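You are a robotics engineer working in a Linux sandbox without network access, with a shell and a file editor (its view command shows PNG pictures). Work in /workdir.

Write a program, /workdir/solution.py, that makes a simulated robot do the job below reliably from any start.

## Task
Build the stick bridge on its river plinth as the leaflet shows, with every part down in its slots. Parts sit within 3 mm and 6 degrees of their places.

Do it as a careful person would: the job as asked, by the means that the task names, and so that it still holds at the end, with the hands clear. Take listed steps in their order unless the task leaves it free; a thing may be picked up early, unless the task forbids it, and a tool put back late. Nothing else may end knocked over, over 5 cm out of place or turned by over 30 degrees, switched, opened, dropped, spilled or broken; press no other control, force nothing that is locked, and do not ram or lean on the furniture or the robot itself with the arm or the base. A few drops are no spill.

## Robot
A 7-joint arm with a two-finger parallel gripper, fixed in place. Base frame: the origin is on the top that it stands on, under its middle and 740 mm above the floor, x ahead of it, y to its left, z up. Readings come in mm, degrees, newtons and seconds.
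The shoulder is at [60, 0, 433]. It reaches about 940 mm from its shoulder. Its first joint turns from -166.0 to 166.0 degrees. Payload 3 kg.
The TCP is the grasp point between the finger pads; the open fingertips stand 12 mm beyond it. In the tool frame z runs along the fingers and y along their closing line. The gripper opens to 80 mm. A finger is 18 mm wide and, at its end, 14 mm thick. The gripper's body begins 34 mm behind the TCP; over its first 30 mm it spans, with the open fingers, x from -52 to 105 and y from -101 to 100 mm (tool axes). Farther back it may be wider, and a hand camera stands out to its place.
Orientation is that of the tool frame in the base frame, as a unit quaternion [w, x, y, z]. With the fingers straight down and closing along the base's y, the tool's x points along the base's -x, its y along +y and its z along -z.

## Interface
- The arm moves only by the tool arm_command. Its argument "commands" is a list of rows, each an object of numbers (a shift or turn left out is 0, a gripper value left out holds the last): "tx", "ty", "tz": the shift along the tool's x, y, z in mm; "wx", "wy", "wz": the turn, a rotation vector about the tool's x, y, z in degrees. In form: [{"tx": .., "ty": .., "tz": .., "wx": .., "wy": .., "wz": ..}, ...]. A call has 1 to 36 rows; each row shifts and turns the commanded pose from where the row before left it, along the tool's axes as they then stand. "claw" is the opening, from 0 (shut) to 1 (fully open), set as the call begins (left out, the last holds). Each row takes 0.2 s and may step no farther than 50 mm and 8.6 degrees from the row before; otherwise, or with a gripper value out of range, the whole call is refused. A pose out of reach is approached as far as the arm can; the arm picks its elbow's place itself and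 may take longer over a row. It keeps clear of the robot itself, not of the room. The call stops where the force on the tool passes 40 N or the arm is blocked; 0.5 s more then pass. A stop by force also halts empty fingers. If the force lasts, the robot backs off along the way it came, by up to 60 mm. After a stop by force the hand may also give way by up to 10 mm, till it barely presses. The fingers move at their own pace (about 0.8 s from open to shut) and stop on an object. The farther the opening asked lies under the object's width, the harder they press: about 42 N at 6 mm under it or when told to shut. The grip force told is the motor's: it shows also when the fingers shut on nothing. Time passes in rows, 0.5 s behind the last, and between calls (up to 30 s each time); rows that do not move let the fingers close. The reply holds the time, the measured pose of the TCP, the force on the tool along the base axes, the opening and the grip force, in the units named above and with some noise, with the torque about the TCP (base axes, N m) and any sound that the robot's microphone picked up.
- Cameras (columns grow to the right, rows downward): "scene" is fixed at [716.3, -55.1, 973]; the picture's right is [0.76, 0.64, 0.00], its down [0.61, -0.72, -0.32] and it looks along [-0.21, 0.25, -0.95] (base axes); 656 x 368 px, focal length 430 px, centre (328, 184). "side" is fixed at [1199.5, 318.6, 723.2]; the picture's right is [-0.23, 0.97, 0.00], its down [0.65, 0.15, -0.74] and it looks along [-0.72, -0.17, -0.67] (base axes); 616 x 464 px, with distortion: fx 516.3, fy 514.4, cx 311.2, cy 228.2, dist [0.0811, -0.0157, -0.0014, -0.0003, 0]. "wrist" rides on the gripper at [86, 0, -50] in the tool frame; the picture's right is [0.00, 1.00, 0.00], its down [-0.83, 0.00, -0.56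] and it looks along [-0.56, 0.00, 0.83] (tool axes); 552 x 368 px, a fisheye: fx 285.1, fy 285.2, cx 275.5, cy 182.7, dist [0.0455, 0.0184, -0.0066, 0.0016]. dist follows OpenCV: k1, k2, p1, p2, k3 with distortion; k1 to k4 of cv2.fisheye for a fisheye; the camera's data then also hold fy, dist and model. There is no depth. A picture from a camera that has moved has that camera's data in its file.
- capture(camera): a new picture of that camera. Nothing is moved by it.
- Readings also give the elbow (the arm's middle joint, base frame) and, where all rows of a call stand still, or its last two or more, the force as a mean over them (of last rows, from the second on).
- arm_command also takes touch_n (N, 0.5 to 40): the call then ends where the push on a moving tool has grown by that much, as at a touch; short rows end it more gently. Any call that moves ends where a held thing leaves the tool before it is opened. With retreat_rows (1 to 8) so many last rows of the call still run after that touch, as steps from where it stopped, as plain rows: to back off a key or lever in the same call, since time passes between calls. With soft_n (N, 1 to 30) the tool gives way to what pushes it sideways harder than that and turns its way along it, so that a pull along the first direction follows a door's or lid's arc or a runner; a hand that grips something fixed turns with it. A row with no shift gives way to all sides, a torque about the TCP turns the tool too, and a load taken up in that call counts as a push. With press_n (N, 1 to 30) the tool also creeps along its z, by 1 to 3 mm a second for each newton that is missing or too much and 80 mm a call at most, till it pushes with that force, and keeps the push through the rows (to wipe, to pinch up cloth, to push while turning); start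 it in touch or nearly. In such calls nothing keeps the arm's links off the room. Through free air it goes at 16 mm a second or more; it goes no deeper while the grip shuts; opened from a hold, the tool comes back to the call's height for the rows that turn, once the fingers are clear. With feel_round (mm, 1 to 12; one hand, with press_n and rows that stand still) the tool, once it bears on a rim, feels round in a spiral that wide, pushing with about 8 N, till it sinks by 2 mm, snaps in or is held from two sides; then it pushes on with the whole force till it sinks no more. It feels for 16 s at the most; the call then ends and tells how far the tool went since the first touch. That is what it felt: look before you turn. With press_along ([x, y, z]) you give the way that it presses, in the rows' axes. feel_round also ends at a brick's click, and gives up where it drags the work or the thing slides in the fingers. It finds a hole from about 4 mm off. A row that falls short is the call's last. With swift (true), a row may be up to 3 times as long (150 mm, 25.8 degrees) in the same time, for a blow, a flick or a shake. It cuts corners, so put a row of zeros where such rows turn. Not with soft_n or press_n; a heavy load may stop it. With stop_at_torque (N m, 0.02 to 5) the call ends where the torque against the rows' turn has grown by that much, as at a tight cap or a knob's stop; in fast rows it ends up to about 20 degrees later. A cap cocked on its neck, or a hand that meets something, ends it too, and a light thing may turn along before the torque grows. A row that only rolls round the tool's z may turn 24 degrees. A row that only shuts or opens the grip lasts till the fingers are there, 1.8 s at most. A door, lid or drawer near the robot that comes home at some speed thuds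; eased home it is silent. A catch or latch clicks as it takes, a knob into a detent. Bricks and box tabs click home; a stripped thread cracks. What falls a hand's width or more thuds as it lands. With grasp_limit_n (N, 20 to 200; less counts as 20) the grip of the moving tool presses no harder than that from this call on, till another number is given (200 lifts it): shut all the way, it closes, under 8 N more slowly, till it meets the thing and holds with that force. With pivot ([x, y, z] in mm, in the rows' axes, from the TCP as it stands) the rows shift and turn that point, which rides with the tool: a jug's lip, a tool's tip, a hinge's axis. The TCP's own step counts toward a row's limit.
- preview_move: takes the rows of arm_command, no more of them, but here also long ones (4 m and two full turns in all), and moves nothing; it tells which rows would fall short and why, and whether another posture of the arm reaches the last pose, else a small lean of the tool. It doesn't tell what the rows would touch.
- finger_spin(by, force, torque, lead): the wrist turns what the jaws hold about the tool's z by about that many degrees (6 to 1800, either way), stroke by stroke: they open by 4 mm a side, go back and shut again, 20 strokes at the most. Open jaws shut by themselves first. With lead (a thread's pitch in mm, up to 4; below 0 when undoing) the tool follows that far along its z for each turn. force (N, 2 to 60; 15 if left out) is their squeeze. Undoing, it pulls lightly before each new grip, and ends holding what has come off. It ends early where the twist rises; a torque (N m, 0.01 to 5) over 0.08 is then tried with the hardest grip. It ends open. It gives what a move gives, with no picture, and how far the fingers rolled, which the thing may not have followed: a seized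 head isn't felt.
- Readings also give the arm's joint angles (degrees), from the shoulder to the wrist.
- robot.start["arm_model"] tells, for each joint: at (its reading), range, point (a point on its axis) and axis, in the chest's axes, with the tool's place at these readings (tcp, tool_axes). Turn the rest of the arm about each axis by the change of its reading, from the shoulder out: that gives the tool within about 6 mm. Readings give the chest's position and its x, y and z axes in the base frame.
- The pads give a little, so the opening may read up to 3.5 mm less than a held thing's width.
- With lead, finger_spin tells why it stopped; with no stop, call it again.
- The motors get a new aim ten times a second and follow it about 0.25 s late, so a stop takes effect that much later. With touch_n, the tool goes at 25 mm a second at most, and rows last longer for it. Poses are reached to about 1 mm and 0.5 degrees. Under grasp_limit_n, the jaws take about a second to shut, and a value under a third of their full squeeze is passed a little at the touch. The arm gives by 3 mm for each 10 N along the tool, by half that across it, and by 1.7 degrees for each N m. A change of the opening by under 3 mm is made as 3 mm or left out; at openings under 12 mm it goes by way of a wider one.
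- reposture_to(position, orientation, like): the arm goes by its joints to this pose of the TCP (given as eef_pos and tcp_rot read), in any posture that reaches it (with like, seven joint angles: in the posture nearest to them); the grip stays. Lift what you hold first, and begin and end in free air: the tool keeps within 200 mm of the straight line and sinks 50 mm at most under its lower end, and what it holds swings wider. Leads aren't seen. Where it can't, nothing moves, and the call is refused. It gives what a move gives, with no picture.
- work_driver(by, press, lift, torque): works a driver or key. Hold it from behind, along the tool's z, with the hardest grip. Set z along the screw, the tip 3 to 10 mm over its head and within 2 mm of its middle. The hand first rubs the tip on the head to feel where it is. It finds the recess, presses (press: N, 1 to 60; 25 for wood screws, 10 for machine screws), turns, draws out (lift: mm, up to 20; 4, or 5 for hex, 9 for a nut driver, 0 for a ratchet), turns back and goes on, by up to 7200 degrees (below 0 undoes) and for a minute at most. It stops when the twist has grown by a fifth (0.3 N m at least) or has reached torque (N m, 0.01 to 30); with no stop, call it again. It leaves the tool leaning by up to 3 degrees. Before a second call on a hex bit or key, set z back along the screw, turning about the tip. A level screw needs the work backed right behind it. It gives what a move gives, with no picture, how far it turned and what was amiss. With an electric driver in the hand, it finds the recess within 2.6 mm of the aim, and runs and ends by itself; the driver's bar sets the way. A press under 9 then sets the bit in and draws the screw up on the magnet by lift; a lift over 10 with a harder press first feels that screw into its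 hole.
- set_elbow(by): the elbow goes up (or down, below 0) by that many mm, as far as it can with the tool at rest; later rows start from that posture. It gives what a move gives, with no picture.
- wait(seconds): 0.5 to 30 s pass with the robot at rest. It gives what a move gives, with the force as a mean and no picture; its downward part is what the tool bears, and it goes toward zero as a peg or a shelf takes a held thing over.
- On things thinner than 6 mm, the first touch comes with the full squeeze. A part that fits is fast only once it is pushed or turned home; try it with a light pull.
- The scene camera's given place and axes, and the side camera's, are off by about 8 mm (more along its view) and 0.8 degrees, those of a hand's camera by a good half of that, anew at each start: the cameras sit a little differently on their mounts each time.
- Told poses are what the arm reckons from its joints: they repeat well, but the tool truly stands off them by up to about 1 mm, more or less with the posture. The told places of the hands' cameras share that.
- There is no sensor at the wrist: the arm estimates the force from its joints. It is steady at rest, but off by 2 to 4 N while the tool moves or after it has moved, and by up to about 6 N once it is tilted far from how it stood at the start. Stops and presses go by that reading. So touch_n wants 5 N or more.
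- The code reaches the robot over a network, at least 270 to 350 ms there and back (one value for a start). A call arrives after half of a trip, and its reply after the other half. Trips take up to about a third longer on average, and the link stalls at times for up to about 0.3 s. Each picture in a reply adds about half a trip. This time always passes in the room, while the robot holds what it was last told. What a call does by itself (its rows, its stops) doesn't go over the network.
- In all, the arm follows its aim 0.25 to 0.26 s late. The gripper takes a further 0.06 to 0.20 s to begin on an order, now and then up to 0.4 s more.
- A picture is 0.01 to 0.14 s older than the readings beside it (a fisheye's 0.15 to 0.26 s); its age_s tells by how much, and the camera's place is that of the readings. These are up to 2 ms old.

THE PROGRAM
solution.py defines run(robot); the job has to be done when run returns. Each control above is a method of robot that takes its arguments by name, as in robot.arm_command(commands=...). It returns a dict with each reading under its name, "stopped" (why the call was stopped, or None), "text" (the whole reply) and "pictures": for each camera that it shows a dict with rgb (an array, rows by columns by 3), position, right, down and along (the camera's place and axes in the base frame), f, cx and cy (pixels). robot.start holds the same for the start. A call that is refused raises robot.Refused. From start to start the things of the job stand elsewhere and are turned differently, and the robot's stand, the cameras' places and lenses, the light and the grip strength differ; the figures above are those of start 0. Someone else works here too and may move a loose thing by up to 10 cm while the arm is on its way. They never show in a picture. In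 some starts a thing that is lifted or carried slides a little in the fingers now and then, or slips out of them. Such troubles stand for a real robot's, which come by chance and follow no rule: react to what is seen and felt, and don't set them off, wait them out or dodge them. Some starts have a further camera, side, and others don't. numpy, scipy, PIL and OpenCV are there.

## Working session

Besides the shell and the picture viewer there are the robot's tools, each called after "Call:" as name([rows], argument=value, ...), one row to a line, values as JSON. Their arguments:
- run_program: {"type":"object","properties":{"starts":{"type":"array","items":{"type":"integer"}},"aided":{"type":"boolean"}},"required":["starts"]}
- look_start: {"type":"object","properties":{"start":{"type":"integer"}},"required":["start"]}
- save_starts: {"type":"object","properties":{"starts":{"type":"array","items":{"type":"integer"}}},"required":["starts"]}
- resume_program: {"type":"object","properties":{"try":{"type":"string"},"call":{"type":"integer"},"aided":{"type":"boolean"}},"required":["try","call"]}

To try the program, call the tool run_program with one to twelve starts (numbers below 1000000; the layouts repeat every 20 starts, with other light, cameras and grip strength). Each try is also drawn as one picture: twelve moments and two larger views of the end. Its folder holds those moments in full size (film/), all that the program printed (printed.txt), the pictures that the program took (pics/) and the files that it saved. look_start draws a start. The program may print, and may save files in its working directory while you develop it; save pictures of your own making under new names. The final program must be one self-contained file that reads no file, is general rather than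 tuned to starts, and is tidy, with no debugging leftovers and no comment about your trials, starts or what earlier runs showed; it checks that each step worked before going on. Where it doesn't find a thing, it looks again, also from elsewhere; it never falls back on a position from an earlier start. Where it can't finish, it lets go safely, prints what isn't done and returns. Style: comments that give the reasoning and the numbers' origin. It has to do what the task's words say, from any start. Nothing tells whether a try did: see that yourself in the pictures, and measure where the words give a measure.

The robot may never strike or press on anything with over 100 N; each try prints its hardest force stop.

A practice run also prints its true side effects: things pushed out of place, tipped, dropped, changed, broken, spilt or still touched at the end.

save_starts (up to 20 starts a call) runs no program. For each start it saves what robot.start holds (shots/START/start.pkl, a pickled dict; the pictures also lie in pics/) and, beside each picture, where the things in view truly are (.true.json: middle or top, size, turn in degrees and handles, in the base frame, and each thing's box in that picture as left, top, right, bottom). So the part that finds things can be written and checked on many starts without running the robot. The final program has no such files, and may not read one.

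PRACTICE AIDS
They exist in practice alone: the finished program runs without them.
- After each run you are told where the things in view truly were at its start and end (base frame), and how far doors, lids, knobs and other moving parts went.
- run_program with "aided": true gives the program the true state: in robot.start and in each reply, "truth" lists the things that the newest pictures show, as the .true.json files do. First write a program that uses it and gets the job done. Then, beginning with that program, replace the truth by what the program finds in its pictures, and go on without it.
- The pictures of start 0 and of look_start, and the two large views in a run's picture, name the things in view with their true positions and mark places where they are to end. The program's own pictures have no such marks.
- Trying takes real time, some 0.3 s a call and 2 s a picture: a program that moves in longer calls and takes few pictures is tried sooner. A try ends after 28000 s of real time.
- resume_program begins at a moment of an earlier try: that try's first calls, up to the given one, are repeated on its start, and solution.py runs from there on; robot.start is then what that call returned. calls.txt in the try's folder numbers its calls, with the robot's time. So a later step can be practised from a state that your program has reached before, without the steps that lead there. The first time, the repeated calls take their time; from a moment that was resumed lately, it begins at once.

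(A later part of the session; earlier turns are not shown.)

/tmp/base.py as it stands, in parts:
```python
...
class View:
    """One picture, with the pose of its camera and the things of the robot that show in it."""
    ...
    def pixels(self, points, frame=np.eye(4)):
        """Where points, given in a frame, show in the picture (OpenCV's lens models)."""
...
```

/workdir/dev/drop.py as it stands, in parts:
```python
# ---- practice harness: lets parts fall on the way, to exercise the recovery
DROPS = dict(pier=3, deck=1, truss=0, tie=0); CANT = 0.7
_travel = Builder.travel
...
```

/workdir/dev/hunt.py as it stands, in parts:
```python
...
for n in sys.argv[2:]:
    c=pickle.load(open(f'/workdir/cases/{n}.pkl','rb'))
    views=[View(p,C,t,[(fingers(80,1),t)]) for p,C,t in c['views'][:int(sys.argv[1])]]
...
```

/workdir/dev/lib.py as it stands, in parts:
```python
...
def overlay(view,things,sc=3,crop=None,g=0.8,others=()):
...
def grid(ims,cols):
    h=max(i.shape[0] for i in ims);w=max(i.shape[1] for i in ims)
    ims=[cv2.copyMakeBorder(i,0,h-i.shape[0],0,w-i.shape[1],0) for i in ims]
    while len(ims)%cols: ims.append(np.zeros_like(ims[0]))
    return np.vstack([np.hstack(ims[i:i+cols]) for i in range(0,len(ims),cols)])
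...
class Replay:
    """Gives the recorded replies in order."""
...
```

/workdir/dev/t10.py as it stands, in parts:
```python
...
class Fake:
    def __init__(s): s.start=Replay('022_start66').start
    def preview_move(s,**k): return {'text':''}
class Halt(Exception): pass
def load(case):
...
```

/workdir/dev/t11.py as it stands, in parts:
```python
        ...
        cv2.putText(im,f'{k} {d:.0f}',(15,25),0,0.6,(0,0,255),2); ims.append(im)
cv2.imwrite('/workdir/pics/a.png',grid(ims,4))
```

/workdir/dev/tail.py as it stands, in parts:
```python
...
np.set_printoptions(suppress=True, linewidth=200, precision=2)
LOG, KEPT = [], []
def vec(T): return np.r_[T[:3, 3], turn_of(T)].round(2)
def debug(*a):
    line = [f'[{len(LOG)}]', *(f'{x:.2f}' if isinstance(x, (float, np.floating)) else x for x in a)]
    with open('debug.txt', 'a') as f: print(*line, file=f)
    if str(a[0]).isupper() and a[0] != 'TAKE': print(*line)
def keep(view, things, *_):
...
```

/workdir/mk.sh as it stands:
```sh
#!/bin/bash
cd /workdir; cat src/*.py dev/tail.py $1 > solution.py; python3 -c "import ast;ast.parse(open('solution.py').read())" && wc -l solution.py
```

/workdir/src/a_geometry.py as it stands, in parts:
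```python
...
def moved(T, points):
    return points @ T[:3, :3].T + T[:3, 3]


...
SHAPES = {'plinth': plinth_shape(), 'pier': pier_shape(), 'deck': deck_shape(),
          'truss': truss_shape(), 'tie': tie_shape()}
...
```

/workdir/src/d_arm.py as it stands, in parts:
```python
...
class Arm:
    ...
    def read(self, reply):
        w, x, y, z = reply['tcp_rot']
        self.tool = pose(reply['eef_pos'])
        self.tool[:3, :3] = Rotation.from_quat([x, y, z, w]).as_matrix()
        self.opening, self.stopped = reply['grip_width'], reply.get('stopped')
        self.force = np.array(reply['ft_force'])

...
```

```bash
cd /workdir; python3 - <<'E'
s=open('dev/drop.py').read()
s=s.replace("DROPS = dict(pier=3, deck=1, truss=0, tie=0); CANT = 0.7","DROPS = dict(pier=3, deck=2, truss=1, tie=0); CANT = 0.35")
open('dev/drop.py','w').write(s)
s=open('dev/tail.py').read()
s=s.replace("if str(a[0]).isupper() and a[0] != 'TAKE': print(*line)","if str(a[0]).isupper() and a[0] not in QUIET: print(*line)").replace("LOG, KEPT = [], []","LOG, KEPT, QUIET = [], [], ('TAKE', 'SLIDE', 'RELAY', 'HUNT', 'SHORT', 'AGAIN')")
open('dev/tail.py','w').write(s)
E
./mk.sh dev/drop.py
```

```text
1598 solution.py
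```

Call:
run_program(starts=[100,101,106,109,111,115])

```text
start 100: the program ran to its end; ended at 1115 s after 616 calls; force stops 0; side effects: none; picture: runs/024_start100/film.png
truly, at the start (base frame, mm): bridge pier middle [489.0, 77.0, 39.0], turned 135.0 degrees; bridge pier middle [573.0, 162.0, 39.0], turned 135.0 degrees; bridge pier middle [658.0, 247.0, 39.0], turned 135.0 degrees; road deck middle [718.0, 325.0, 31.0], turned 135.0 degrees; road deck middle [617.0, 427.0, 31.0], turned 135.0 degrees; side truss middle [358.0, 74.0, 57.0], turned 135.0 degrees; side truss middle [312.0, 28.0, 57.0], turned 135.0 degrees; cross tie middle [766.0, 383.0, 26.0], turned 45.0 degrees; cross tie middle [674.0, 474.0, 26.0], turned 45.0 degrees; cross tie middle [755.0, 464.0, 26.0], turned 45.0 degrees
truly, at the end (base frame, mm): bridge pier middle [401.0, 174.0, 43.0], turned -135.0 degrees; bridge pier middle [482.0, 254.0, 43.0], turned -135.0 degrees; bridge pier middle [563.0, 334.0, 43.0], turned -135.0 degrees; road deck middle [523.0, 294.0, 57.0], turned 45.0 degrees; road deck middle [442.0, 214.0, 57.0], turned 45.0 degrees; side truss middle [611.0, 159.0, 22.0], turned 74.0 degrees; side truss middle [459.0, 277.0, 83.0], turned 45.0 degrees; cross tie middle [766.0, 383.0, 26.0], turned 45.0 degrees; cross tie middle [674.0, 474.0, 26.0], turned 45.0 degrees; cross tie middle [755.0, 464.0, 26.0], turned 45.0 degrees; river plinth middle [481.0, 254.0, 25.0], turned 45.0 degrees; red craft board middle [513.0, 222.0, 18.0], turned 45.0 degrees; stick bridge leaflet middle [253.0, 444.0, 133.0], turned 42.0 degrees
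[36] RETRY the pier at (402, 174, 130) slipped out of the fingers
[72] RETRY moved: pier at (573, 160, 19)
[109] RETRY the pier at (504, 103, 126) slipped out of the fingers
[144] RETRY the pier at (500, 112, 61) slipped out of the fingers
[201] RETRY the pier at (563, 334, 99) slipped out of the fingers
[260] RETRY the deck at (470, 250, 130) slipped out of the fingers
[319] RETRY the deck at (553, 298, 129) slipped out of the fingers
[353] RETRY the deck at (646, 275, 91) slipped out of the fingers
[429] RETRY the truss at (429, 224, 152) slipped out of the fingers
[537] RETRY the fingers missed the truss at (574, 140, 23)
Not done: not found: truss
calls 616 pictures 153 previews 130 t [1114.6] cpu 245

start 101: the program ran to its end; ended at 617 s after 324 calls; force stops 0; side effects: none; picture: runs/024_start101/film.png
truly, at the start (base frame, mm): bridge pier middle [466.0, 453.0, 39.0], turned -45.0 degrees; bridge pier middle [381.0, 368.0, 39.0], turned -45.0 degrees; bridge pier middle [296.0, 283.0, 39.0], turned -45.0 degrees; road deck middle [236.0, 205.0, 31.0], turned -45.0 degrees; road deck middle [338.0, 103.0, 31.0], turned -45.0 degrees; side truss middle [597.0, 457.0, 57.0], turned -45.0 degrees; side truss middle [643.0, 503.0, 57.0], turned -45.0 degrees; cross tie middle [189.0, 148.0, 26.0], turned -135.0 degrees; cross tie middle [281.0, 56.0, 26.0], turned -135.0 degrees; cross tie middle [199.0, 66.0, 26.0], turned -135.0 degrees; stick bridge leaflet middle [761.0, 169.0, 133.0], turned -132.0 degrees; river plinth middle [473.0, 276.0, 25.0], turned -135.0 degrees; red craft board middle [441.0, 308.0, 18.0], turned -135.0 degrees
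truly, at the end (base frame, mm): bridge pier middle [555.0, 356.0, 43.0], turned 45.0 degrees; bridge pier middle [474.0, 276.0, 43.0], turned 45.0 degrees; bridge pier middle [393.0, 195.0, 43.0], turned 45.0 degrees; road deck middle [236.0, 205.0, 31.0], turned -45.0 degrees; road deck middle [436.0, 230.0, 63.0], turned -102.0 degrees; side truss middle [597.0, 457.0, 57.0], turned -45.0 degrees; side truss middle [643.0, 503.0, 57.0], turned -45.0 degrees; cross tie middle [189.0, 148.0, 26.0], turned -135.0 degrees; cross tie middle [281.0, 56.0, 26.0], turned -135.0 degrees; cross tie middle [199.0, 66.0, 26.0], turned -135.0 degrees; river plinth middle [473.0, 276.0, 25.0], turned -135.0 degrees; red craft board middle [441.0, 308.0, 18.0], turned -135.0 degrees; stick bridge leaflet middle [761.0, 169.0, 133.0], turned -132.0 degrees
[36] RETRY the pier at (488, 423, 130) slipped out of the fingers
[56] RETRY the pier at (465, 453, 90) slipped out of the fingers
[101] RETRY the pier at (418, 339, 140) slipped out of the fingers
[187] RETRY the pier at (350, 236, 100) slipped out of the fingers
[245] RETRY the deck at (483, 281, 130) slipped out of the fingers
Not done: not found: deck
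calls 324 pictures 80 previews 69 t [617.3] cpu 132

start 106: the program ran to its end; ended at 1363 s after 1186 calls; force stops 0; side effects: none; picture: runs/024_start106/film.png
truly, at the start (base frame, mm): bridge pier middle [400.0, -241.0, 39.0], turned 90.0 degrees; bridge pier middle [520.0, -241.0, 39.0], turned 90.0 degrees; bridge pier middle [640.0, -241.0, 39.0], turned 90.0 degrees; road deck middle [738.0, -228.0, 31.0], turned 90.0 degrees; road deck middle [738.0, -84.0, 31.0], turned 90.0 degrees; side truss middle [305.0, -151.0, 57.0], turned 90.0 degrees; side truss middle [240.0, -151.0, 57.0], turned 90.0 degrees; cross tie middle [812.0, -221.0, 26.0], turned 0.0 degrees; cross tie middle [812.0, -91.0, 26.0], turned 0.0 degrees; cross tie middle [862.0, -156.0, 26.0], turned 0.0 degrees; stick bridge leaflet middle [562.0, 194.0, 133.0], turned 7.0 degrees; river plinth middle [520.0, -111.0, 25.0], turned 0.0 degrees; red craft board middle [520.0, -156.0, 18.0], turned 0.0 degrees
truly, at the end (base frame, mm): bridge pier middle [520.0, -282.0, 61.0], turned -121.0 degrees; bridge pier middle [406.0, -112.0, 43.0], turned -180.0 degrees; bridge pier middle [521.0, -111.0, 43.0], turned -180.0 degrees; road deck middle [738.0, -228.0, 31.0], turned 90.0 degrees; road deck middle [738.0, -84.0, 31.0], turned 90.0 degrees; side truss middle [305.0, -151.0, 57.0], turned 90.0 degrees; side truss middle [240.0, -151.0, 57.0], turned 90.0 degrees; cross tie middle [812.0, -221.0, 26.0], turned 0.0 degrees; cross tie middle [812.0, -91.0, 26.0], turned 0.0 degrees; cross tie middle [862.0, -156.0, 26.0], turned 0.0 degrees; red craft board middle [520.0, -156.0, 18.0], turned 0.0 degrees; river plinth middle [520.0, -111.0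, 25.0], turned 0.0 degrees
[36] RETRY the pier at (399, -153, 130) slipped out of the fingers
[78] RETRY the pier at (519, -111, 103) slipped out of the fingers
[168] RETRY the pier at (587, -157, 119) slipped out of the fingers
Not done: too many steps went wrong
calls 1186 pictures 79 previews 534 t [1362.6] cpu 211

start 109: the program ran to its end; ended at 634 s after 354 calls; force stops 0; side effects: none; picture: runs/024_start109/film.png
truly, at the start (base frame, mm): bridge pier middle [391.0, 300.0, 39.0], turned 180.0 degrees; bridge pier middle [391.0, 420.0, 39.0], turned 180.0 degrees; bridge pier middle [391.0, 540.0, 39.0], turned 180.0 degrees; road deck middle [378.0, 638.0, 31.0], turned 180.0 degrees; road deck middle [234.0, 638.0, 31.0], turned 180.0 degrees; side truss middle [301.0, 205.0, 57.0], turned 180.0 degrees; side truss middle [301.0, 140.0, 57.0], turned 180.0 degrees; cross tie middle [371.0, 712.0, 26.0], turned 90.0 degrees; cross tie middle [241.0, 712.0, 26.0], turned 90.0 degrees; cross tie middle [306.0, 762.0, 26.0], turned 90.0 degrees; stick bridge leaflet middle [-4.0, 470.0, 133.0], turned 83.0 degrees; river plinth middle [261.0, 420.0, 25.0], turned 90.0 degrees
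truly, at the end (base frame, mm): bridge pier middle [261.0, 306.0, 43.0], turned -90.0 degrees; bridge pier middle [261.0, 419.0, 43.0], turned -90.0 degrees; bridge pier middle [261.0, 533.0, 43.0], turned -90.0 degrees; road deck middle [261.0, 476.0, 57.0], turned -90.0 degrees; road deck middle [261.0, 362.0, 57.0], turned 90.0 degrees; side truss middle [291.0, 256.0, 29.0], turned -174.0 degrees; side truss middle [301.0, 140.0, 57.0], turned 180.0 degrees; cross tie middle [371.0, 712.0, 26.0], turned 90.0 degrees; cross tie middle [241.0, 712.0, 26.0], turned 90.0 degrees; cross tie middle [306.0, 762.0, 26.0], turned 90.0 degrees; river plinth middle [261.0, 419.0, 25.0], turned 90.0 degrees; red craft board middle [306.0, 420.0, 18.0], turned 90.0 degrees; stick bridge leaflet middle [-4.0, 470.0, 133.0], turned 83.0 degrees
[39] RETRY the pier at (275, 305, 129) slipped out of the fingers
[86] RETRY the pier at (355, 421, 122) slipped out of the fingers
[142] RETRY the pier at (332, 538, 98) slipped out of the fingers
[199] RETRY the deck at (239, 595, 130) slipped out of the fingers
[256] RETRY the deck at (321, 561, 124) slipped out of the fingers
[327] RETRY the truss at (280, 287, 141) slipped out of the fingers
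Not done: no part can be brought to the truss at (0, 33, 34) of the plinth
calls 354 pictures 83 previews 64 t [633.9] cpu 96

start 111: the program ran to its end; ended at 388 s after 200 calls; force stops 0; side effects: none; picture: runs/024_start111/film.png
truly, at the start (base frame, mm): bridge pier middle [441.0, 300.0, 39.0], turned 180.0 degrees; bridge pier middle [441.0, 420.0, 39.0], turned 180.0 degrees; bridge pier middle [441.0, 540.0, 39.0], turned 180.0 degrees; road deck middle [428.0, 638.0, 31.0], turned 180.0 degrees; road deck middle [284.0, 638.0, 31.0], turned 180.0 degrees; side truss middle [351.0, 205.0, 57.0], turned 180.0 degrees; side truss middle [351.0, 140.0, 57.0], turned 180.0 degrees; cross tie middle [421.0, 712.0, 26.0], turned 90.0 degrees; cross tie middle [291.0, 712.0, 26.0], turned 90.0 degrees; cross tie middle [356.0, 762.0, 26.0], turned 90.0 degrees; stick bridge leaflet middle [33.0, 508.0, 133.0], turned 91.0 degrees; river plinth middle [311.0, 420.0, 25.0], turned 90.0 degrees
truly, at the end (base frame, mm): bridge pier middle [311.0, 306.0, 43.0], turned -90.0 degrees; bridge pier middle [313.0, 582.0, 36.0], turned 90.0 degrees; bridge pier middle [312.0, 420.0, 43.0], turned -90.0 degrees; road deck middle [428.0, 638.0, 31.0], turned 180.0 degrees; road deck middle [284.0, 638.0, 31.0], turned 180.0 degrees; side truss middle [351.0, 205.0, 57.0], turned 180.0 degrees; side truss middle [351.0, 140.0, 57.0], turned 180.0 degrees; cross tie middle [421.0, 712.0, 26.0], turned 90.0 degrees; cross tie middle [291.0, 712.0, 26.0], turned 90.0 degrees; cross tie middle [356.0, 762.0, 26.0], turned 90.0 degrees; river plinth middle [311.0, 420.0, 25.0], turned 90.0 degrees; red craft board middle [356.0, 420.0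, 18.0], turned 90.0 degrees; stick bridge leaflet middle [33.0, 508.0, 133.0], turned 91.0 degrees
[39] RETRY the pier at (364, 298, 129) slipped out of the fingers
[84] RETRY the pier at (371, 420, 122) slipped out of the fingers
[173] RETRY the pier at (312, 548, 119) slipped out of the fingers
Not done: no part can be brought to the pier at (114, 0, 4) of the plinth
calls 200 pictures 45 previews 38 t [388.2] cpu 105

start 115: the program ran to its end; ended at 466 s after 251 calls; force stops 0; side effects: none; picture: runs/024_start115/film.png
truly, at the start (base frame, mm): bridge pier middle [650.0, 291.0, 39.0], turned -90.0 degrees; bridge pier middle [530.0, 291.0, 39.0], turned -90.0 degrees; bridge pier middle [410.0, 291.0, 39.0], turned -90.0 degrees; road deck middle [312.0, 278.0, 31.0], turned -90.0 degrees; road deck middle [312.0, 134.0, 31.0], turned -90.0 degrees; side truss middle [745.0, 201.0, 57.0], turned -90.0 degrees; side truss middle [810.0, 201.0, 57.0], turned -90.0 degrees; cross tie middle [238.0, 271.0, 26.0], turned 180.0 degrees; cross tie middle [238.0, 141.0, 26.0], turned 180.0 degrees; cross tie middle [188.0, 206.0, 26.0], turned 180.0 degrees; stick bridge leaflet middle [576.0, -114.0, 133.0], turned 168.0 degrees; river plinth middle [530.0, 161.0, 25.0], turned 180.0 degrees; red craft board middle [530.0, 206.0, 18.0], turned 180.0 degrees
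truly, at the end (base frame, mm): bridge pier middle [416.0, 161.0, 43.0], turned 0.0 degrees; bridge pier middle [644.0, 161.0, 43.0], turned 0.0 degrees; bridge pier middle [530.0, 161.0, 43.0], turned 0.0 degrees; road deck middle [312.0, 278.0, 31.0], turned -90.0 degrees; road deck middle [339.0, 166.0, 30.0], turned -117.0 degrees; side truss middle [745.0, 201.0, 57.0], turned -90.0 degrees; side truss middle [810.0, 201.0, 57.0], turned -90.0 degrees; cross tie middle [238.0, 271.0, 26.0], turned 180.0 degrees; cross tie middle [238.0, 141.0, 26.0], turned 180.0 degrees; cross tie middle [188.0, 206.0, 26.0], turned 180.0 degrees; river plinth middle [530.0, 161.0, 25.0], turned -180.0 degrees; red craft board middle [530.0, 206.0, 18.0], turned 180.0 degrees; stick bridge leaflet middle [576.0, -114.0, 133.0], turned 168.0 degrees
[36] RETRY the pier at (643, 243, 130) slipped out of the fingers
[78] RETRY the pier at (521, 172, 105) slipped out of the fingers
[163] RETRY the pier at (416, 162, 98) slipped out of the fingers
[224] RETRY the deck at (449, 148, 130) slipped out of the fingers
Not done: no part can be brought to the deck at (-57, 0, 34) of the plinth
calls 251 pictures 59 previews 48 t [465.6] cpu 86
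```

```bash
cd /workdir/dev; ls ../runs | grep 024; (for s in 100 109 115; do python3 snap.py 024_start$s; done) & (python3 snap.py 024_start101; python3 snap.py 024_start106 260; python3 snap.py 024_start111); wait; for s in 100 101 106 109 111 115; do echo "== $s"; grep -E "HUNT|RELAY" ../runs/024_start$s/debug.txt | tail -n 6 | cut -c1-130; done
```

```text
024_start100
024_start101
024_start106
024_start109
024_start111
024_start115
END Stuck('not found: deck') 323
END End() 260
END Stuck('not found: truss') 615
END Stuck('no part can be brought to the pier at (114, 0, 4) of the plinth') 199
END Stuck('no part can be brought to the truss at (0, 33, 34) of the plinth') 353
END Stuck('no part can be brought to the deck at (-57, 0, 34) of the plinth') 250
== 100
[550] HUNT truss [  21.12 -243.3   -21.52    0.18   -7.68  179.62] 0.00
[563] HUNT truss [ -80.52 -308.22   -8.      5.56   -0.44  -42.  ] 0.05
[576] HUNT truss [  39.36 -281.25   -5.58    1.79  -14.46  137.33] 0.07
[589] HUNT truss [-225.92 -320.81   -9.33   -0.72   -3.79  -40.62] 0.05
[602] HUNT truss [ 283.37 -235.46  -18.32   78.15    0.08   -0.65] 0.11
[615] HUNT truss [-292.16 -243.63  -19.02    4.54   21.71  177.01] 0.00
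== 101
[258] HUNT deck [ -48.78 -175.14   79.24   28.42    7.19  -50.05] 0.00
[271] HUNT deck [  35.68 -261.52   13.57   39.41 -102.45 -108.66] 0.04
[284] HUNT deck [ 184.   -269.89   15.42  -81.98  -47.72   35.49] 0.06
[297] HUNT deck [-111.21 -259.94   12.73   52.95  -98.05 -105.92] 0.02
[310] HUNT deck [ 283.05 -231.6    64.21  111.36   -6.39 -117.04] 0.27
[323] HUNT deck [-321.2  -277.26   36.29  -35.69   83.42   35.1 ] 0.04
== 106
[1029] RELAY [-33.    -6.35  20.    20.53 116.4  116.4 ] [  17.29 -180.01   41.54 -110.43   29.56  110.36]
[1059] RELAY [-33.    -6.35  20.    20.53 116.4  116.4 ] [  17.29 -180.01   41.54 -110.43   29.56  110.36]
[1087] RELAY [-33.    -6.35  20.    20.53 116.4  116.4 ] [  17.29 -180.01   41.54 -110.43   29.56  110.36]
[1117] RELAY [-33.    -6.35  20.    20.53 116.4  116.4 ] [  17.29 -180.01   41.54 -110.43   29.56  110.36]
[1146] RELAY [-33.    -6.35  20.    20.53 116.4  116.4 ] [  17.29 -180.01   41.54 -110.43   29.56  110.36]
[1176] RELAY [-33.    -6.35  20.    20.53 116.4  116.4 ] [  17.29 -180.01   41.54 -110.43   29.56  110.36]
== 109
[99] HUNT pier [  -0.21 -122.31   -0.5    -0.01    0.04    5.08] 0.71
[155] HUNT pier [ 119.8  -104.6    -0.24    0.08    0.03   17.  ] 0.70
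[212] HUNT deck [213.77  28.04   7.56  -0.77  -0.08  89.01] 0.70
[269] HUNT deck [ 164.43  -75.79    3.84    5.98   -9.44 -118.54] 0.72
[288] RELAY [  35.      0.     17.89   -0.   -150.     -0.  ] [  -0.   -170.     -0.13   -0.02    0.06  -60.  ]
[340] HUNT truss [-135.35    0.82   15.98  -73.82  -81.95   67.64] 0.48
== 111
[52] HUNT pier [-116.92  -85.56   -0.28    0.07    0.11 -166.53] 0.68
[97] HUNT pier [   6.77 -107.81   10.45   88.63   20.74   20.76] 0.85
[138] RELAY [-34.     9.12  46.4  100.84 100.84 -41.77] [  -5.92 -121.58    3.63   18.14   10.48   59.37]
[161] HUNT pier [  -4.69 -119.4    -0.41    0.12   -0.04 -120.25] 0.70
[186] HUNT pier [143.34   1.3   22.47 -79.17  85.1  -65.24] 0.80
== 115
[49] HUNT pier [-113.2  -120.76   10.64   89.45    8.8     9.15] 0.80
[91] HUNT pier [  34.04  -39.92   10.72    0.09    0.33 -117.52] 0.70
[129] RELAY [ 34.     9.12  46.4  100.84 100.84 -41.77] [  -0.01 -163.16    3.48   20.03   -0.16    0.03]
[152] HUNT pier [  -0.37 -164.15   -0.57    0.2     0.19   -0.53] 0.62
[176] HUNT pier [101.41 -19.31  10.87  -0.19  -0.35  79.06] 0.71
[237] HUNT deck [190.58  -4.46  15.09 147.22  91.3   -4.33] 0.74
```

```bash
cd /workdir/dev; cat > show.py <<'E'
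from lib import *
ims=[]
for n in sys.argv[1:]:
    c=pickle.load(open(f'/workdir/cases/{n}.pkl','rb'))
    for p,C,t in c['views'][:4:2] if len(sys.argv)>4 else c['views']:
        v=View(p,C); T=c['found']
        at=c['place']*(1,1,0)+(0,0,35) if T is None else moved(T,SHAPES[c['kind']].middle)
        u=np.clip(v.pixels(at).astype(int),(160,110),(392,258))
        im=overlay(v,[] if T is None else [(SHAPES[c['kind']],T)],1,(u[0]-160,u[0]+160,u[1]-110,u[1]+110)).copy()
        im=cv2.resize(im,None,fx=1.4,fy=1.4,interpolation=cv2.INTER_CUBIC); cv2.putText(im,n[6:],(5,18),0,0.55,(0,0,255),2); ims.append(im)
cv2.imwrite('/workdir/pics/a.png',grid(ims,4))
E
ls ../cases | grep -E "h_024_start(100|106)" | tr '\n' ' '; sed -n '/^\[442\]/,/^\[538\]/p' ../runs/024_start100/debug.txt | grep -v "regist\|inspected\|in hand\|seat\|level\|pushed" | cut -c1-130; python3 show.py h_024_start100_442 h_024_start100_550 h_024_start101_258 h_024_start109_340 h_024_start111_186 h_024_start115_237
```

```text
h_024_start100_122.pkl h_024_start100_157.pkl h_024_start100_214.pkl h_024_start100_273.pkl h_024_start100_332.pkl h_024_start100_366.pkl h_024_start100_442.pkl h_024_start100_455.pkl h_024_start100_468.pkl h_024_start100_481.pkl h_024_start100_49.pkl h_024_start100_550.pkl h_024_start100_563.pkl h_024_start100_576.pkl h_024_start100_589.pkl h_024_start100_602.pkl h_024_start100_615.pkl h_024_start100_85.pkl h_024_start106_153.pkl h_024_start106_181.pkl h_024_start106_49.pkl h_024_start106_91.pkl [442]    hunt (0, 0, 0) [606.05  45.38   1.01 -38.58 -21.53  45.51] 0.00
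[442]    hunt (90, 0, 0) [ 550.58   43.59  129.19   49.5  -129.28  -74.77] 0.00
[442]    hunt (-90, 0, 0) [603.1   61.68  88.36 -93.87 -39.29  31.88] 0.00
[442]    hunt (180, 0, 0) [ 568.2    84.8   145.29 -145.73  -56.39   14.79] 0.00
[442]    hunt (0, 90, 0) [678.42  79.4   31.42  68.3   67.99 -76.11] 0.00
[442] HUNT truss [ -57.67 -236.41  -17.8   -42.7    -5.09    3.15] 0.00
[455]    hunt (0, 0, 0) [ 606.41   44.62    5.05    0.54  -14.46 -138.21] 0.05
[455]    hunt (90, 0, 0) [635.53  73.04   0.8   71.86  29.3   36.24] 0.11
[455]    hunt (-90, 0, 0) [ 633.68   71.29    0.85  -35.95   87.88 -112.08] 0.00
[455]    hunt (180, 0, 0) [ 610.59  -29.04   71.92 -175.14   -2.86    1.33] 0.05
[455]    hunt (0, 90, 0) [592.51 -23.11  21.92 -72.28  61.24  69.64] 0.00
[455] HUNT truss [ -17.26 -237.39  -18.06   75.98   -0.07   -1.51] 0.11
[468]    hunt (0, 0, 0) [754.51 182.2   -1.67 -31.68 -21.44  45.39] 0.00
[468]    hunt (90, 0, 0) [742.69 174.73  -2.25  63.14  25.7   39.53] 0.00
[468]    hunt (-90, 0, 0) [ 745.49  178.57   -1.33  -33.26   82.38 -113.01] 0.00
[468]    hunt (180, 0, 0) [ 704.88   81.73   70.83    1.64 -177.19   -1.32] 0.03
[468]    hunt (0, 90, 0) [621.42  74.62  52.76 -12.39  79.67  13.1 ] 0.00
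[468] HUNT truss [  42.08 -272.68   -5.88    0.37  -14.09  130.82] 0.04
[481]    hunt (0, 0, 0) [516.68 -53.19  -0.11 -28.39 -18.32  44.96] 0.00
[481]    hunt (90, 0, 0) [344.27   5.85  39.48  44.11  99.11  99.03] 0.41
[481]    hunt (-90, 0, 0) [ 528.16  -37.98   -1.65  -34.04   83.63 -112.04] 0.00
[481]    hunt (180, 0, 0) [ 501.1  -130.63   68.45 -178.8    -0.92    3.01] 0.05
[481]    hunt (0, 90, 0) [ 428.62 -125.95   25.35    7.9    84.86   -0.04] 0.00
[481] HUNT truss [-271.93  -80.92   20.76   70.62   67.63   67.57] 0.41
[495] TAKE truss at (310, 28, 27) [-28.5   0.   60.5   0.  180.    0. ] [0. 0. 0.]
[497]   close look [-1.36 -0.19  0.26 -0.02 -0.02 -0.15] 0.56
[500]   gripped 5.20 [ 0.16 -0.01 -0.35  0.12  0.21 -0.27]
[512]   placed truss at (0, 33, 34) of the plinth [ 0.28 -0.42  0.28 -0.21  0.01 -0.05] 0.31 0.55
[512]   relay goals 6 26
[513] TAKE truss at (344, 6, 39) [  30.     10.5    30.75   -0.    127.28 -127.28] [0. 0. 0.]
[515]   close look [-1.43 -0.    0.25 -0.04  0.05 -0.19] 0.47
[518]   gripped 65.50 [ 0.03  0.33  0.63 -0.01  0.06 -0.1 ]
[518] RELAY [  30.     10.5    30.75   -0.    127.28 -127.28] [ -15.25 -143.58    3.06   87.72   23.57   23.45]
[525]      ! arm_command stopped in row 5: the force on the tool changed by as much a  [0.6, 0.2, 3.3]
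[528] TAKE truss at (571, 141, 23) [-57.     2.62  76.9  100.84 100.84 -41.77] [-0. -0.  0.]
[530]   close look [ 0.49 -0.05  3.21  0.04 -0.1  -0.16] 0.45
[536]   gripped 0.00 [-0.58 -0.06  0.43  0.13 -0.13 -0.02]
[537] RETRY the fingers missed the truss at (574, 140, 23)
[550]    hunt (0, 0, 0) [ 667.26   95.21   -2.63   -2.46    5.82 -135.56] 0.00
[550]    hunt (90, 0, 0) [613.48  47.02  -2.05  75.97  31.07  36.08] 0.00
[550]    hunt (-90, 0, 0) [ 610.6    36.45   -9.04  -34.22   86.49 -107.49] 0.00
[550]    hunt (180, 0, 0) [ 680.87  107.34   59.91 -164.9   -68.79   -0.22] 0.00
[550]    hunt (0, 90, 0) [615.76  65.72  25.92  79.54  61.59 -83.22] 0.00
[550] HUNT truss [  21.12 -243.3   -21.52    0.18   -7.68  179.62] 0.00
[563]    hunt (0, 0, 0) [640.36 -22.38  10.72   5.28   1.66   2.52] 0.05
[563]    hunt (90, 0, 0) [645.6   76.84  -2.95  73.94  30.53  37.96] 0.00
[563]    hunt (-90, 0, 0) [ 637.82   67.59   -3.76  -34.84   85.89 -108.89] 0.00
[563]    hunt (180, 0, 0) [644.63 141.45 141.72 141.68  65.28   8.35] 0.00
[563]    hunt (0, 90, 0) [ 673.77   97.01   22.91  114.45    1.   -135.  ] 0.00
[563] HUNT truss [ -80.52 -308.22   -8.      5.56   -0.44  -42.  ] 0.05
[576]    hunt (0, 0, 0) [ 721.8   154.87    3.3     6.85  -29.58 -134.94] 0.00
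[576]    hunt (90, 0, 0) [755.69 186.56  -2.66  71.48  28.68  39.89] 0.00
[576]    hunt (-90, 0, 0) [ 738.9   170.32   -2.52  -34.8    85.7  -111.52] 0.00
[576]    hunt (180, 0, 0) [ 712.21   77.79   75.71    6.73 -175.7    -8.57] 0.06
[576]    hunt (0, 90, 0) [730.43  87.06  32.16 -83.22  64.82  92.75] 0.00
[576] HUNT truss [  39.36 -281.25   -5.58    1.79  -14.46  137.33] 0.07
[589]    hunt (0, 0, 0) [512.95 -54.26   2.39 -26.44 -12.49  41.52] 0.00
[589]    hunt (90, 0, 0) [533.96 -36.52  -4.84  68.84  28.52  35.81] 0.00
[589]    hunt (-90, 0, 0) [ 533.28  -33.5    -1.76  -33.84   83.9  -112.22] 0.00
[589]    hunt (180, 0, 0) [ 537.75 -134.32   72.21 -173.28   -0.58   -2.  ] 0.04
[589]    hunt (0, 90, 0) [ 488.72 -127.34   24.47  -69.99   56.8    76.2 ] 0.00
[589] HUNT truss [-225.92 -320.81   -9.33   -0.72   -3.79  -40.62] 0.05
[602]   refreshed tie at (756, 463, 19) [ 0.06  0.73  0.58  0.03 -0.01 -0.06] 0.72
[602]   refreshed tie at (677, 473, 20) [ 2.49  0.09  0.17 -0.05 -0.02 -0.04] 0.63
[602]   refreshed tie at (768, 380, 19) [ 2.76  0.45  0.12  0.    0.03 -0.38] 0.60
[602]    hunt (0, 0, 0) [853.38 275.38  -8.45 -33.43 -16.43  43.76] 0.00
[602]    hunt (90, 0, 0) [848.65 284.76   0.85  73.91  30.3   36.68] 0.11
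[602]    hunt (-90, 0, 0) [910.02 254.61  -0.53 -86.47 -31.81  34.24] 0.00
[602]    hunt (180, 0, 0) [ 841.85  184.51   66.35    0.55 -179.11    1.33] 0.02
[602]    hunt (0, 90, 0) [ 801.77  184.98   25.56  114.33    6.42 -136.36] 0.00
[602] HUNT truss [ 283.37 -235.46  -18.32   78.15    0.08   -0.65] 0.11
[615]    hunt (0, 0, 0) [ 444.22 -124.79   -0.46    3.38  -17.94 -136.21] 0.00
[615]    hunt (90, 0, 0) [ 446.65 -120.9    -3.6    66.78   28.25   35.95] 0.00
[615]    hunt (-90, 0, 0) [ 441.36 -126.49   -3.75  -33.32   79.79 -116.08] 0.00
[615]    hunt (180, 0, 0) [446.5  -94.88  57.39 -74.75 144.34 -33.69] 0.00
[615]    hunt (0, 90, 0) [472.24 -80.73  25.35 -37.89  87.81  27.32] 0.00
[615] HUNT truss [-292.16 -243.63  -19.02    4.54   21.71  177.01] 0.00
```

View /workdir/pics/a.png

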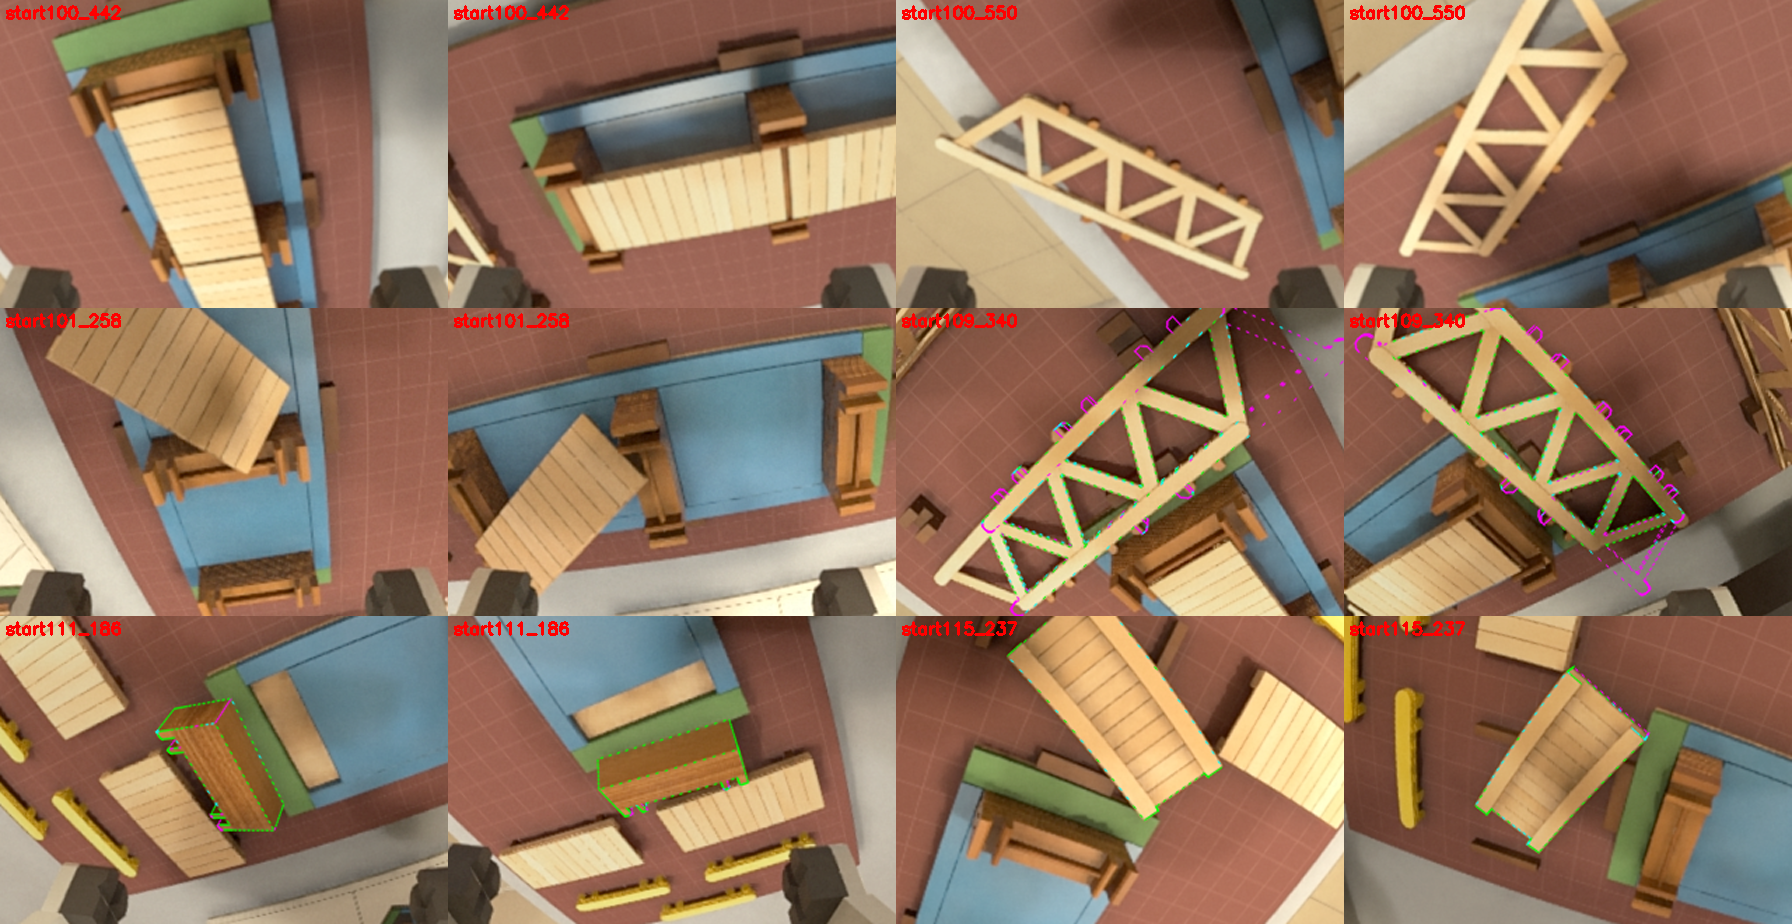

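```bash
cd /workdir/dev; sed -n '/^\[181\] HUNT/,/^\[260\]/p' ../runs/024_start106/debug.txt | grep -E "HUNT|TAKE|RELAY|relay|RETRY" | cut -c1-150 | head -12; python3 - <<'E'
from lib import *
R=Replay('024_start106'); import collections,re
c=collections.Counter()
for n,k,r in R.log[195:300]:
    if n=='preview_move': c[re.sub(r'[\d.]+','#',r['text'])[:330]]+=1
for t,n in c.most_common(4): print(n,t)
for j in R.start['arm_model']['joints'] if 'joints' in R.start['arm_model'] else [R.start['arm_model']]: print(j)
print([r['text'] for n,k,r in R.log[215:240] if n=='preview_move'][3])
E
```

```text
[181] HUNT pier [ 66.83 -45.62  21.71 -73.24 -62.6   62.45] 0.81
[194]   relay goals 354 576
[195] TAKE pier at (587, -157, 41) [-33.    -6.35  20.    20.53 116.4  116.4 ] [-0.  0. -0.]
[200] RELAY [-33.    -6.35  20.    20.53 116.4  116.4 ] [  17.29 -180.01   41.54 -110.43   29.56  110.36]
[209]   relay goals 354 576
[222] TAKE pier at (537, -291, 61) [-33.    -6.35  20.    20.53 116.4  116.4 ] [-0.  0. -0.]
[229] RELAY [-33.    -6.35  20.    20.53 116.4  116.4 ] [  17.29 -180.01   41.54 -110.43   29.56  110.36]
[240]   relay goals 354 576
[253] TAKE pier at (538, -291, 61) [-33.    -6.35  20.    20.53 116.4  116.4 ] [-0.  0. -0.]
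[259] RELAY [-33.    -6.35  20.    20.53 116.4  116.4 ] [  17.29 -180.01   41.54 -110.43   29.56  110.36]
[267]   relay goals 354 576
[280] TAKE pier at (538, -291, 61) [-33.    -6.35  20.    20.53 116.4  116.4 ] [-0.  0. -0.]
15 would fall short: row # (row #: joint # at its end (# is at the shoulder); short by # mm and # degrees; another posture of the arm reaches the last pose)
8 would fall short: row #, #, # (row #: joint # at its end (# is at the shoulder); short by # mm and # degrees; no clear posture reaches the last pose from here; it does with the tool turned by [#, -#, #] degrees about the base axes)
7 would fall short: row #, #, #, # (row #: joint # at its end (# is at the shoulder); short by # mm and # degrees; another posture of the arm reaches the last pose)
7 would fall short: row #, # (row #: joint # at its end (# is at the shoulder); short by # mm and # degrees; no clear posture reaches the last pose from here; it does with the tool turned by [#, -#, #] degrees about the base axes)
{'at': [12.59, 8.44, 0.07, 137.14, -0.02, 34.4, 12.65], 'range': [[-164.0, 164.0], [-99.0, 99.0], [-164.0, 164.0], [6.0, 174.0], [-164.0, 164.0], [-33.0, 179.0], [-209.0, 119.0]], 'point': [[60.0, 0.0, 0.0], [60.0, 0.0, 0.0], [105.3, 10.1, 312.6], [184.9, 28.0, 300.5], [463.1, 90.5, 30.3], [463.1, 90.5, 30.3], [548.9, 109.8, -76.6]], 'axis': [[0.0, 0.0, 1.0], [-0.2179, 0.976, 0.0], [0.1433, 0.032, 0.9892], [-0.2191, 0.9757, 0.0002], [0.5514, 0.124, -0.825], [-0.2194, 0.9756, 0.0], [0.0003, 0.0, -1.0]], 'slides': [False, False, False, False, False, False, False], 'tcp': [549.0, 109.8, -176.6], 'tool_axes': [[-1.0, -0.0003, -0.0003], [-0.0003, 1.0, 0.0], [0.0003, 0.0, -1.0]]}
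would fall short: row 2, 3, 4 (row 2: joint 5 at its end (1 is at the shoulder); short by 3.0 mm and 11.0 degrees; no clear posture reaches the last pose from here; it does with the tool turned by [7.0, -4.0, 13.0] degrees about the base axes)
```

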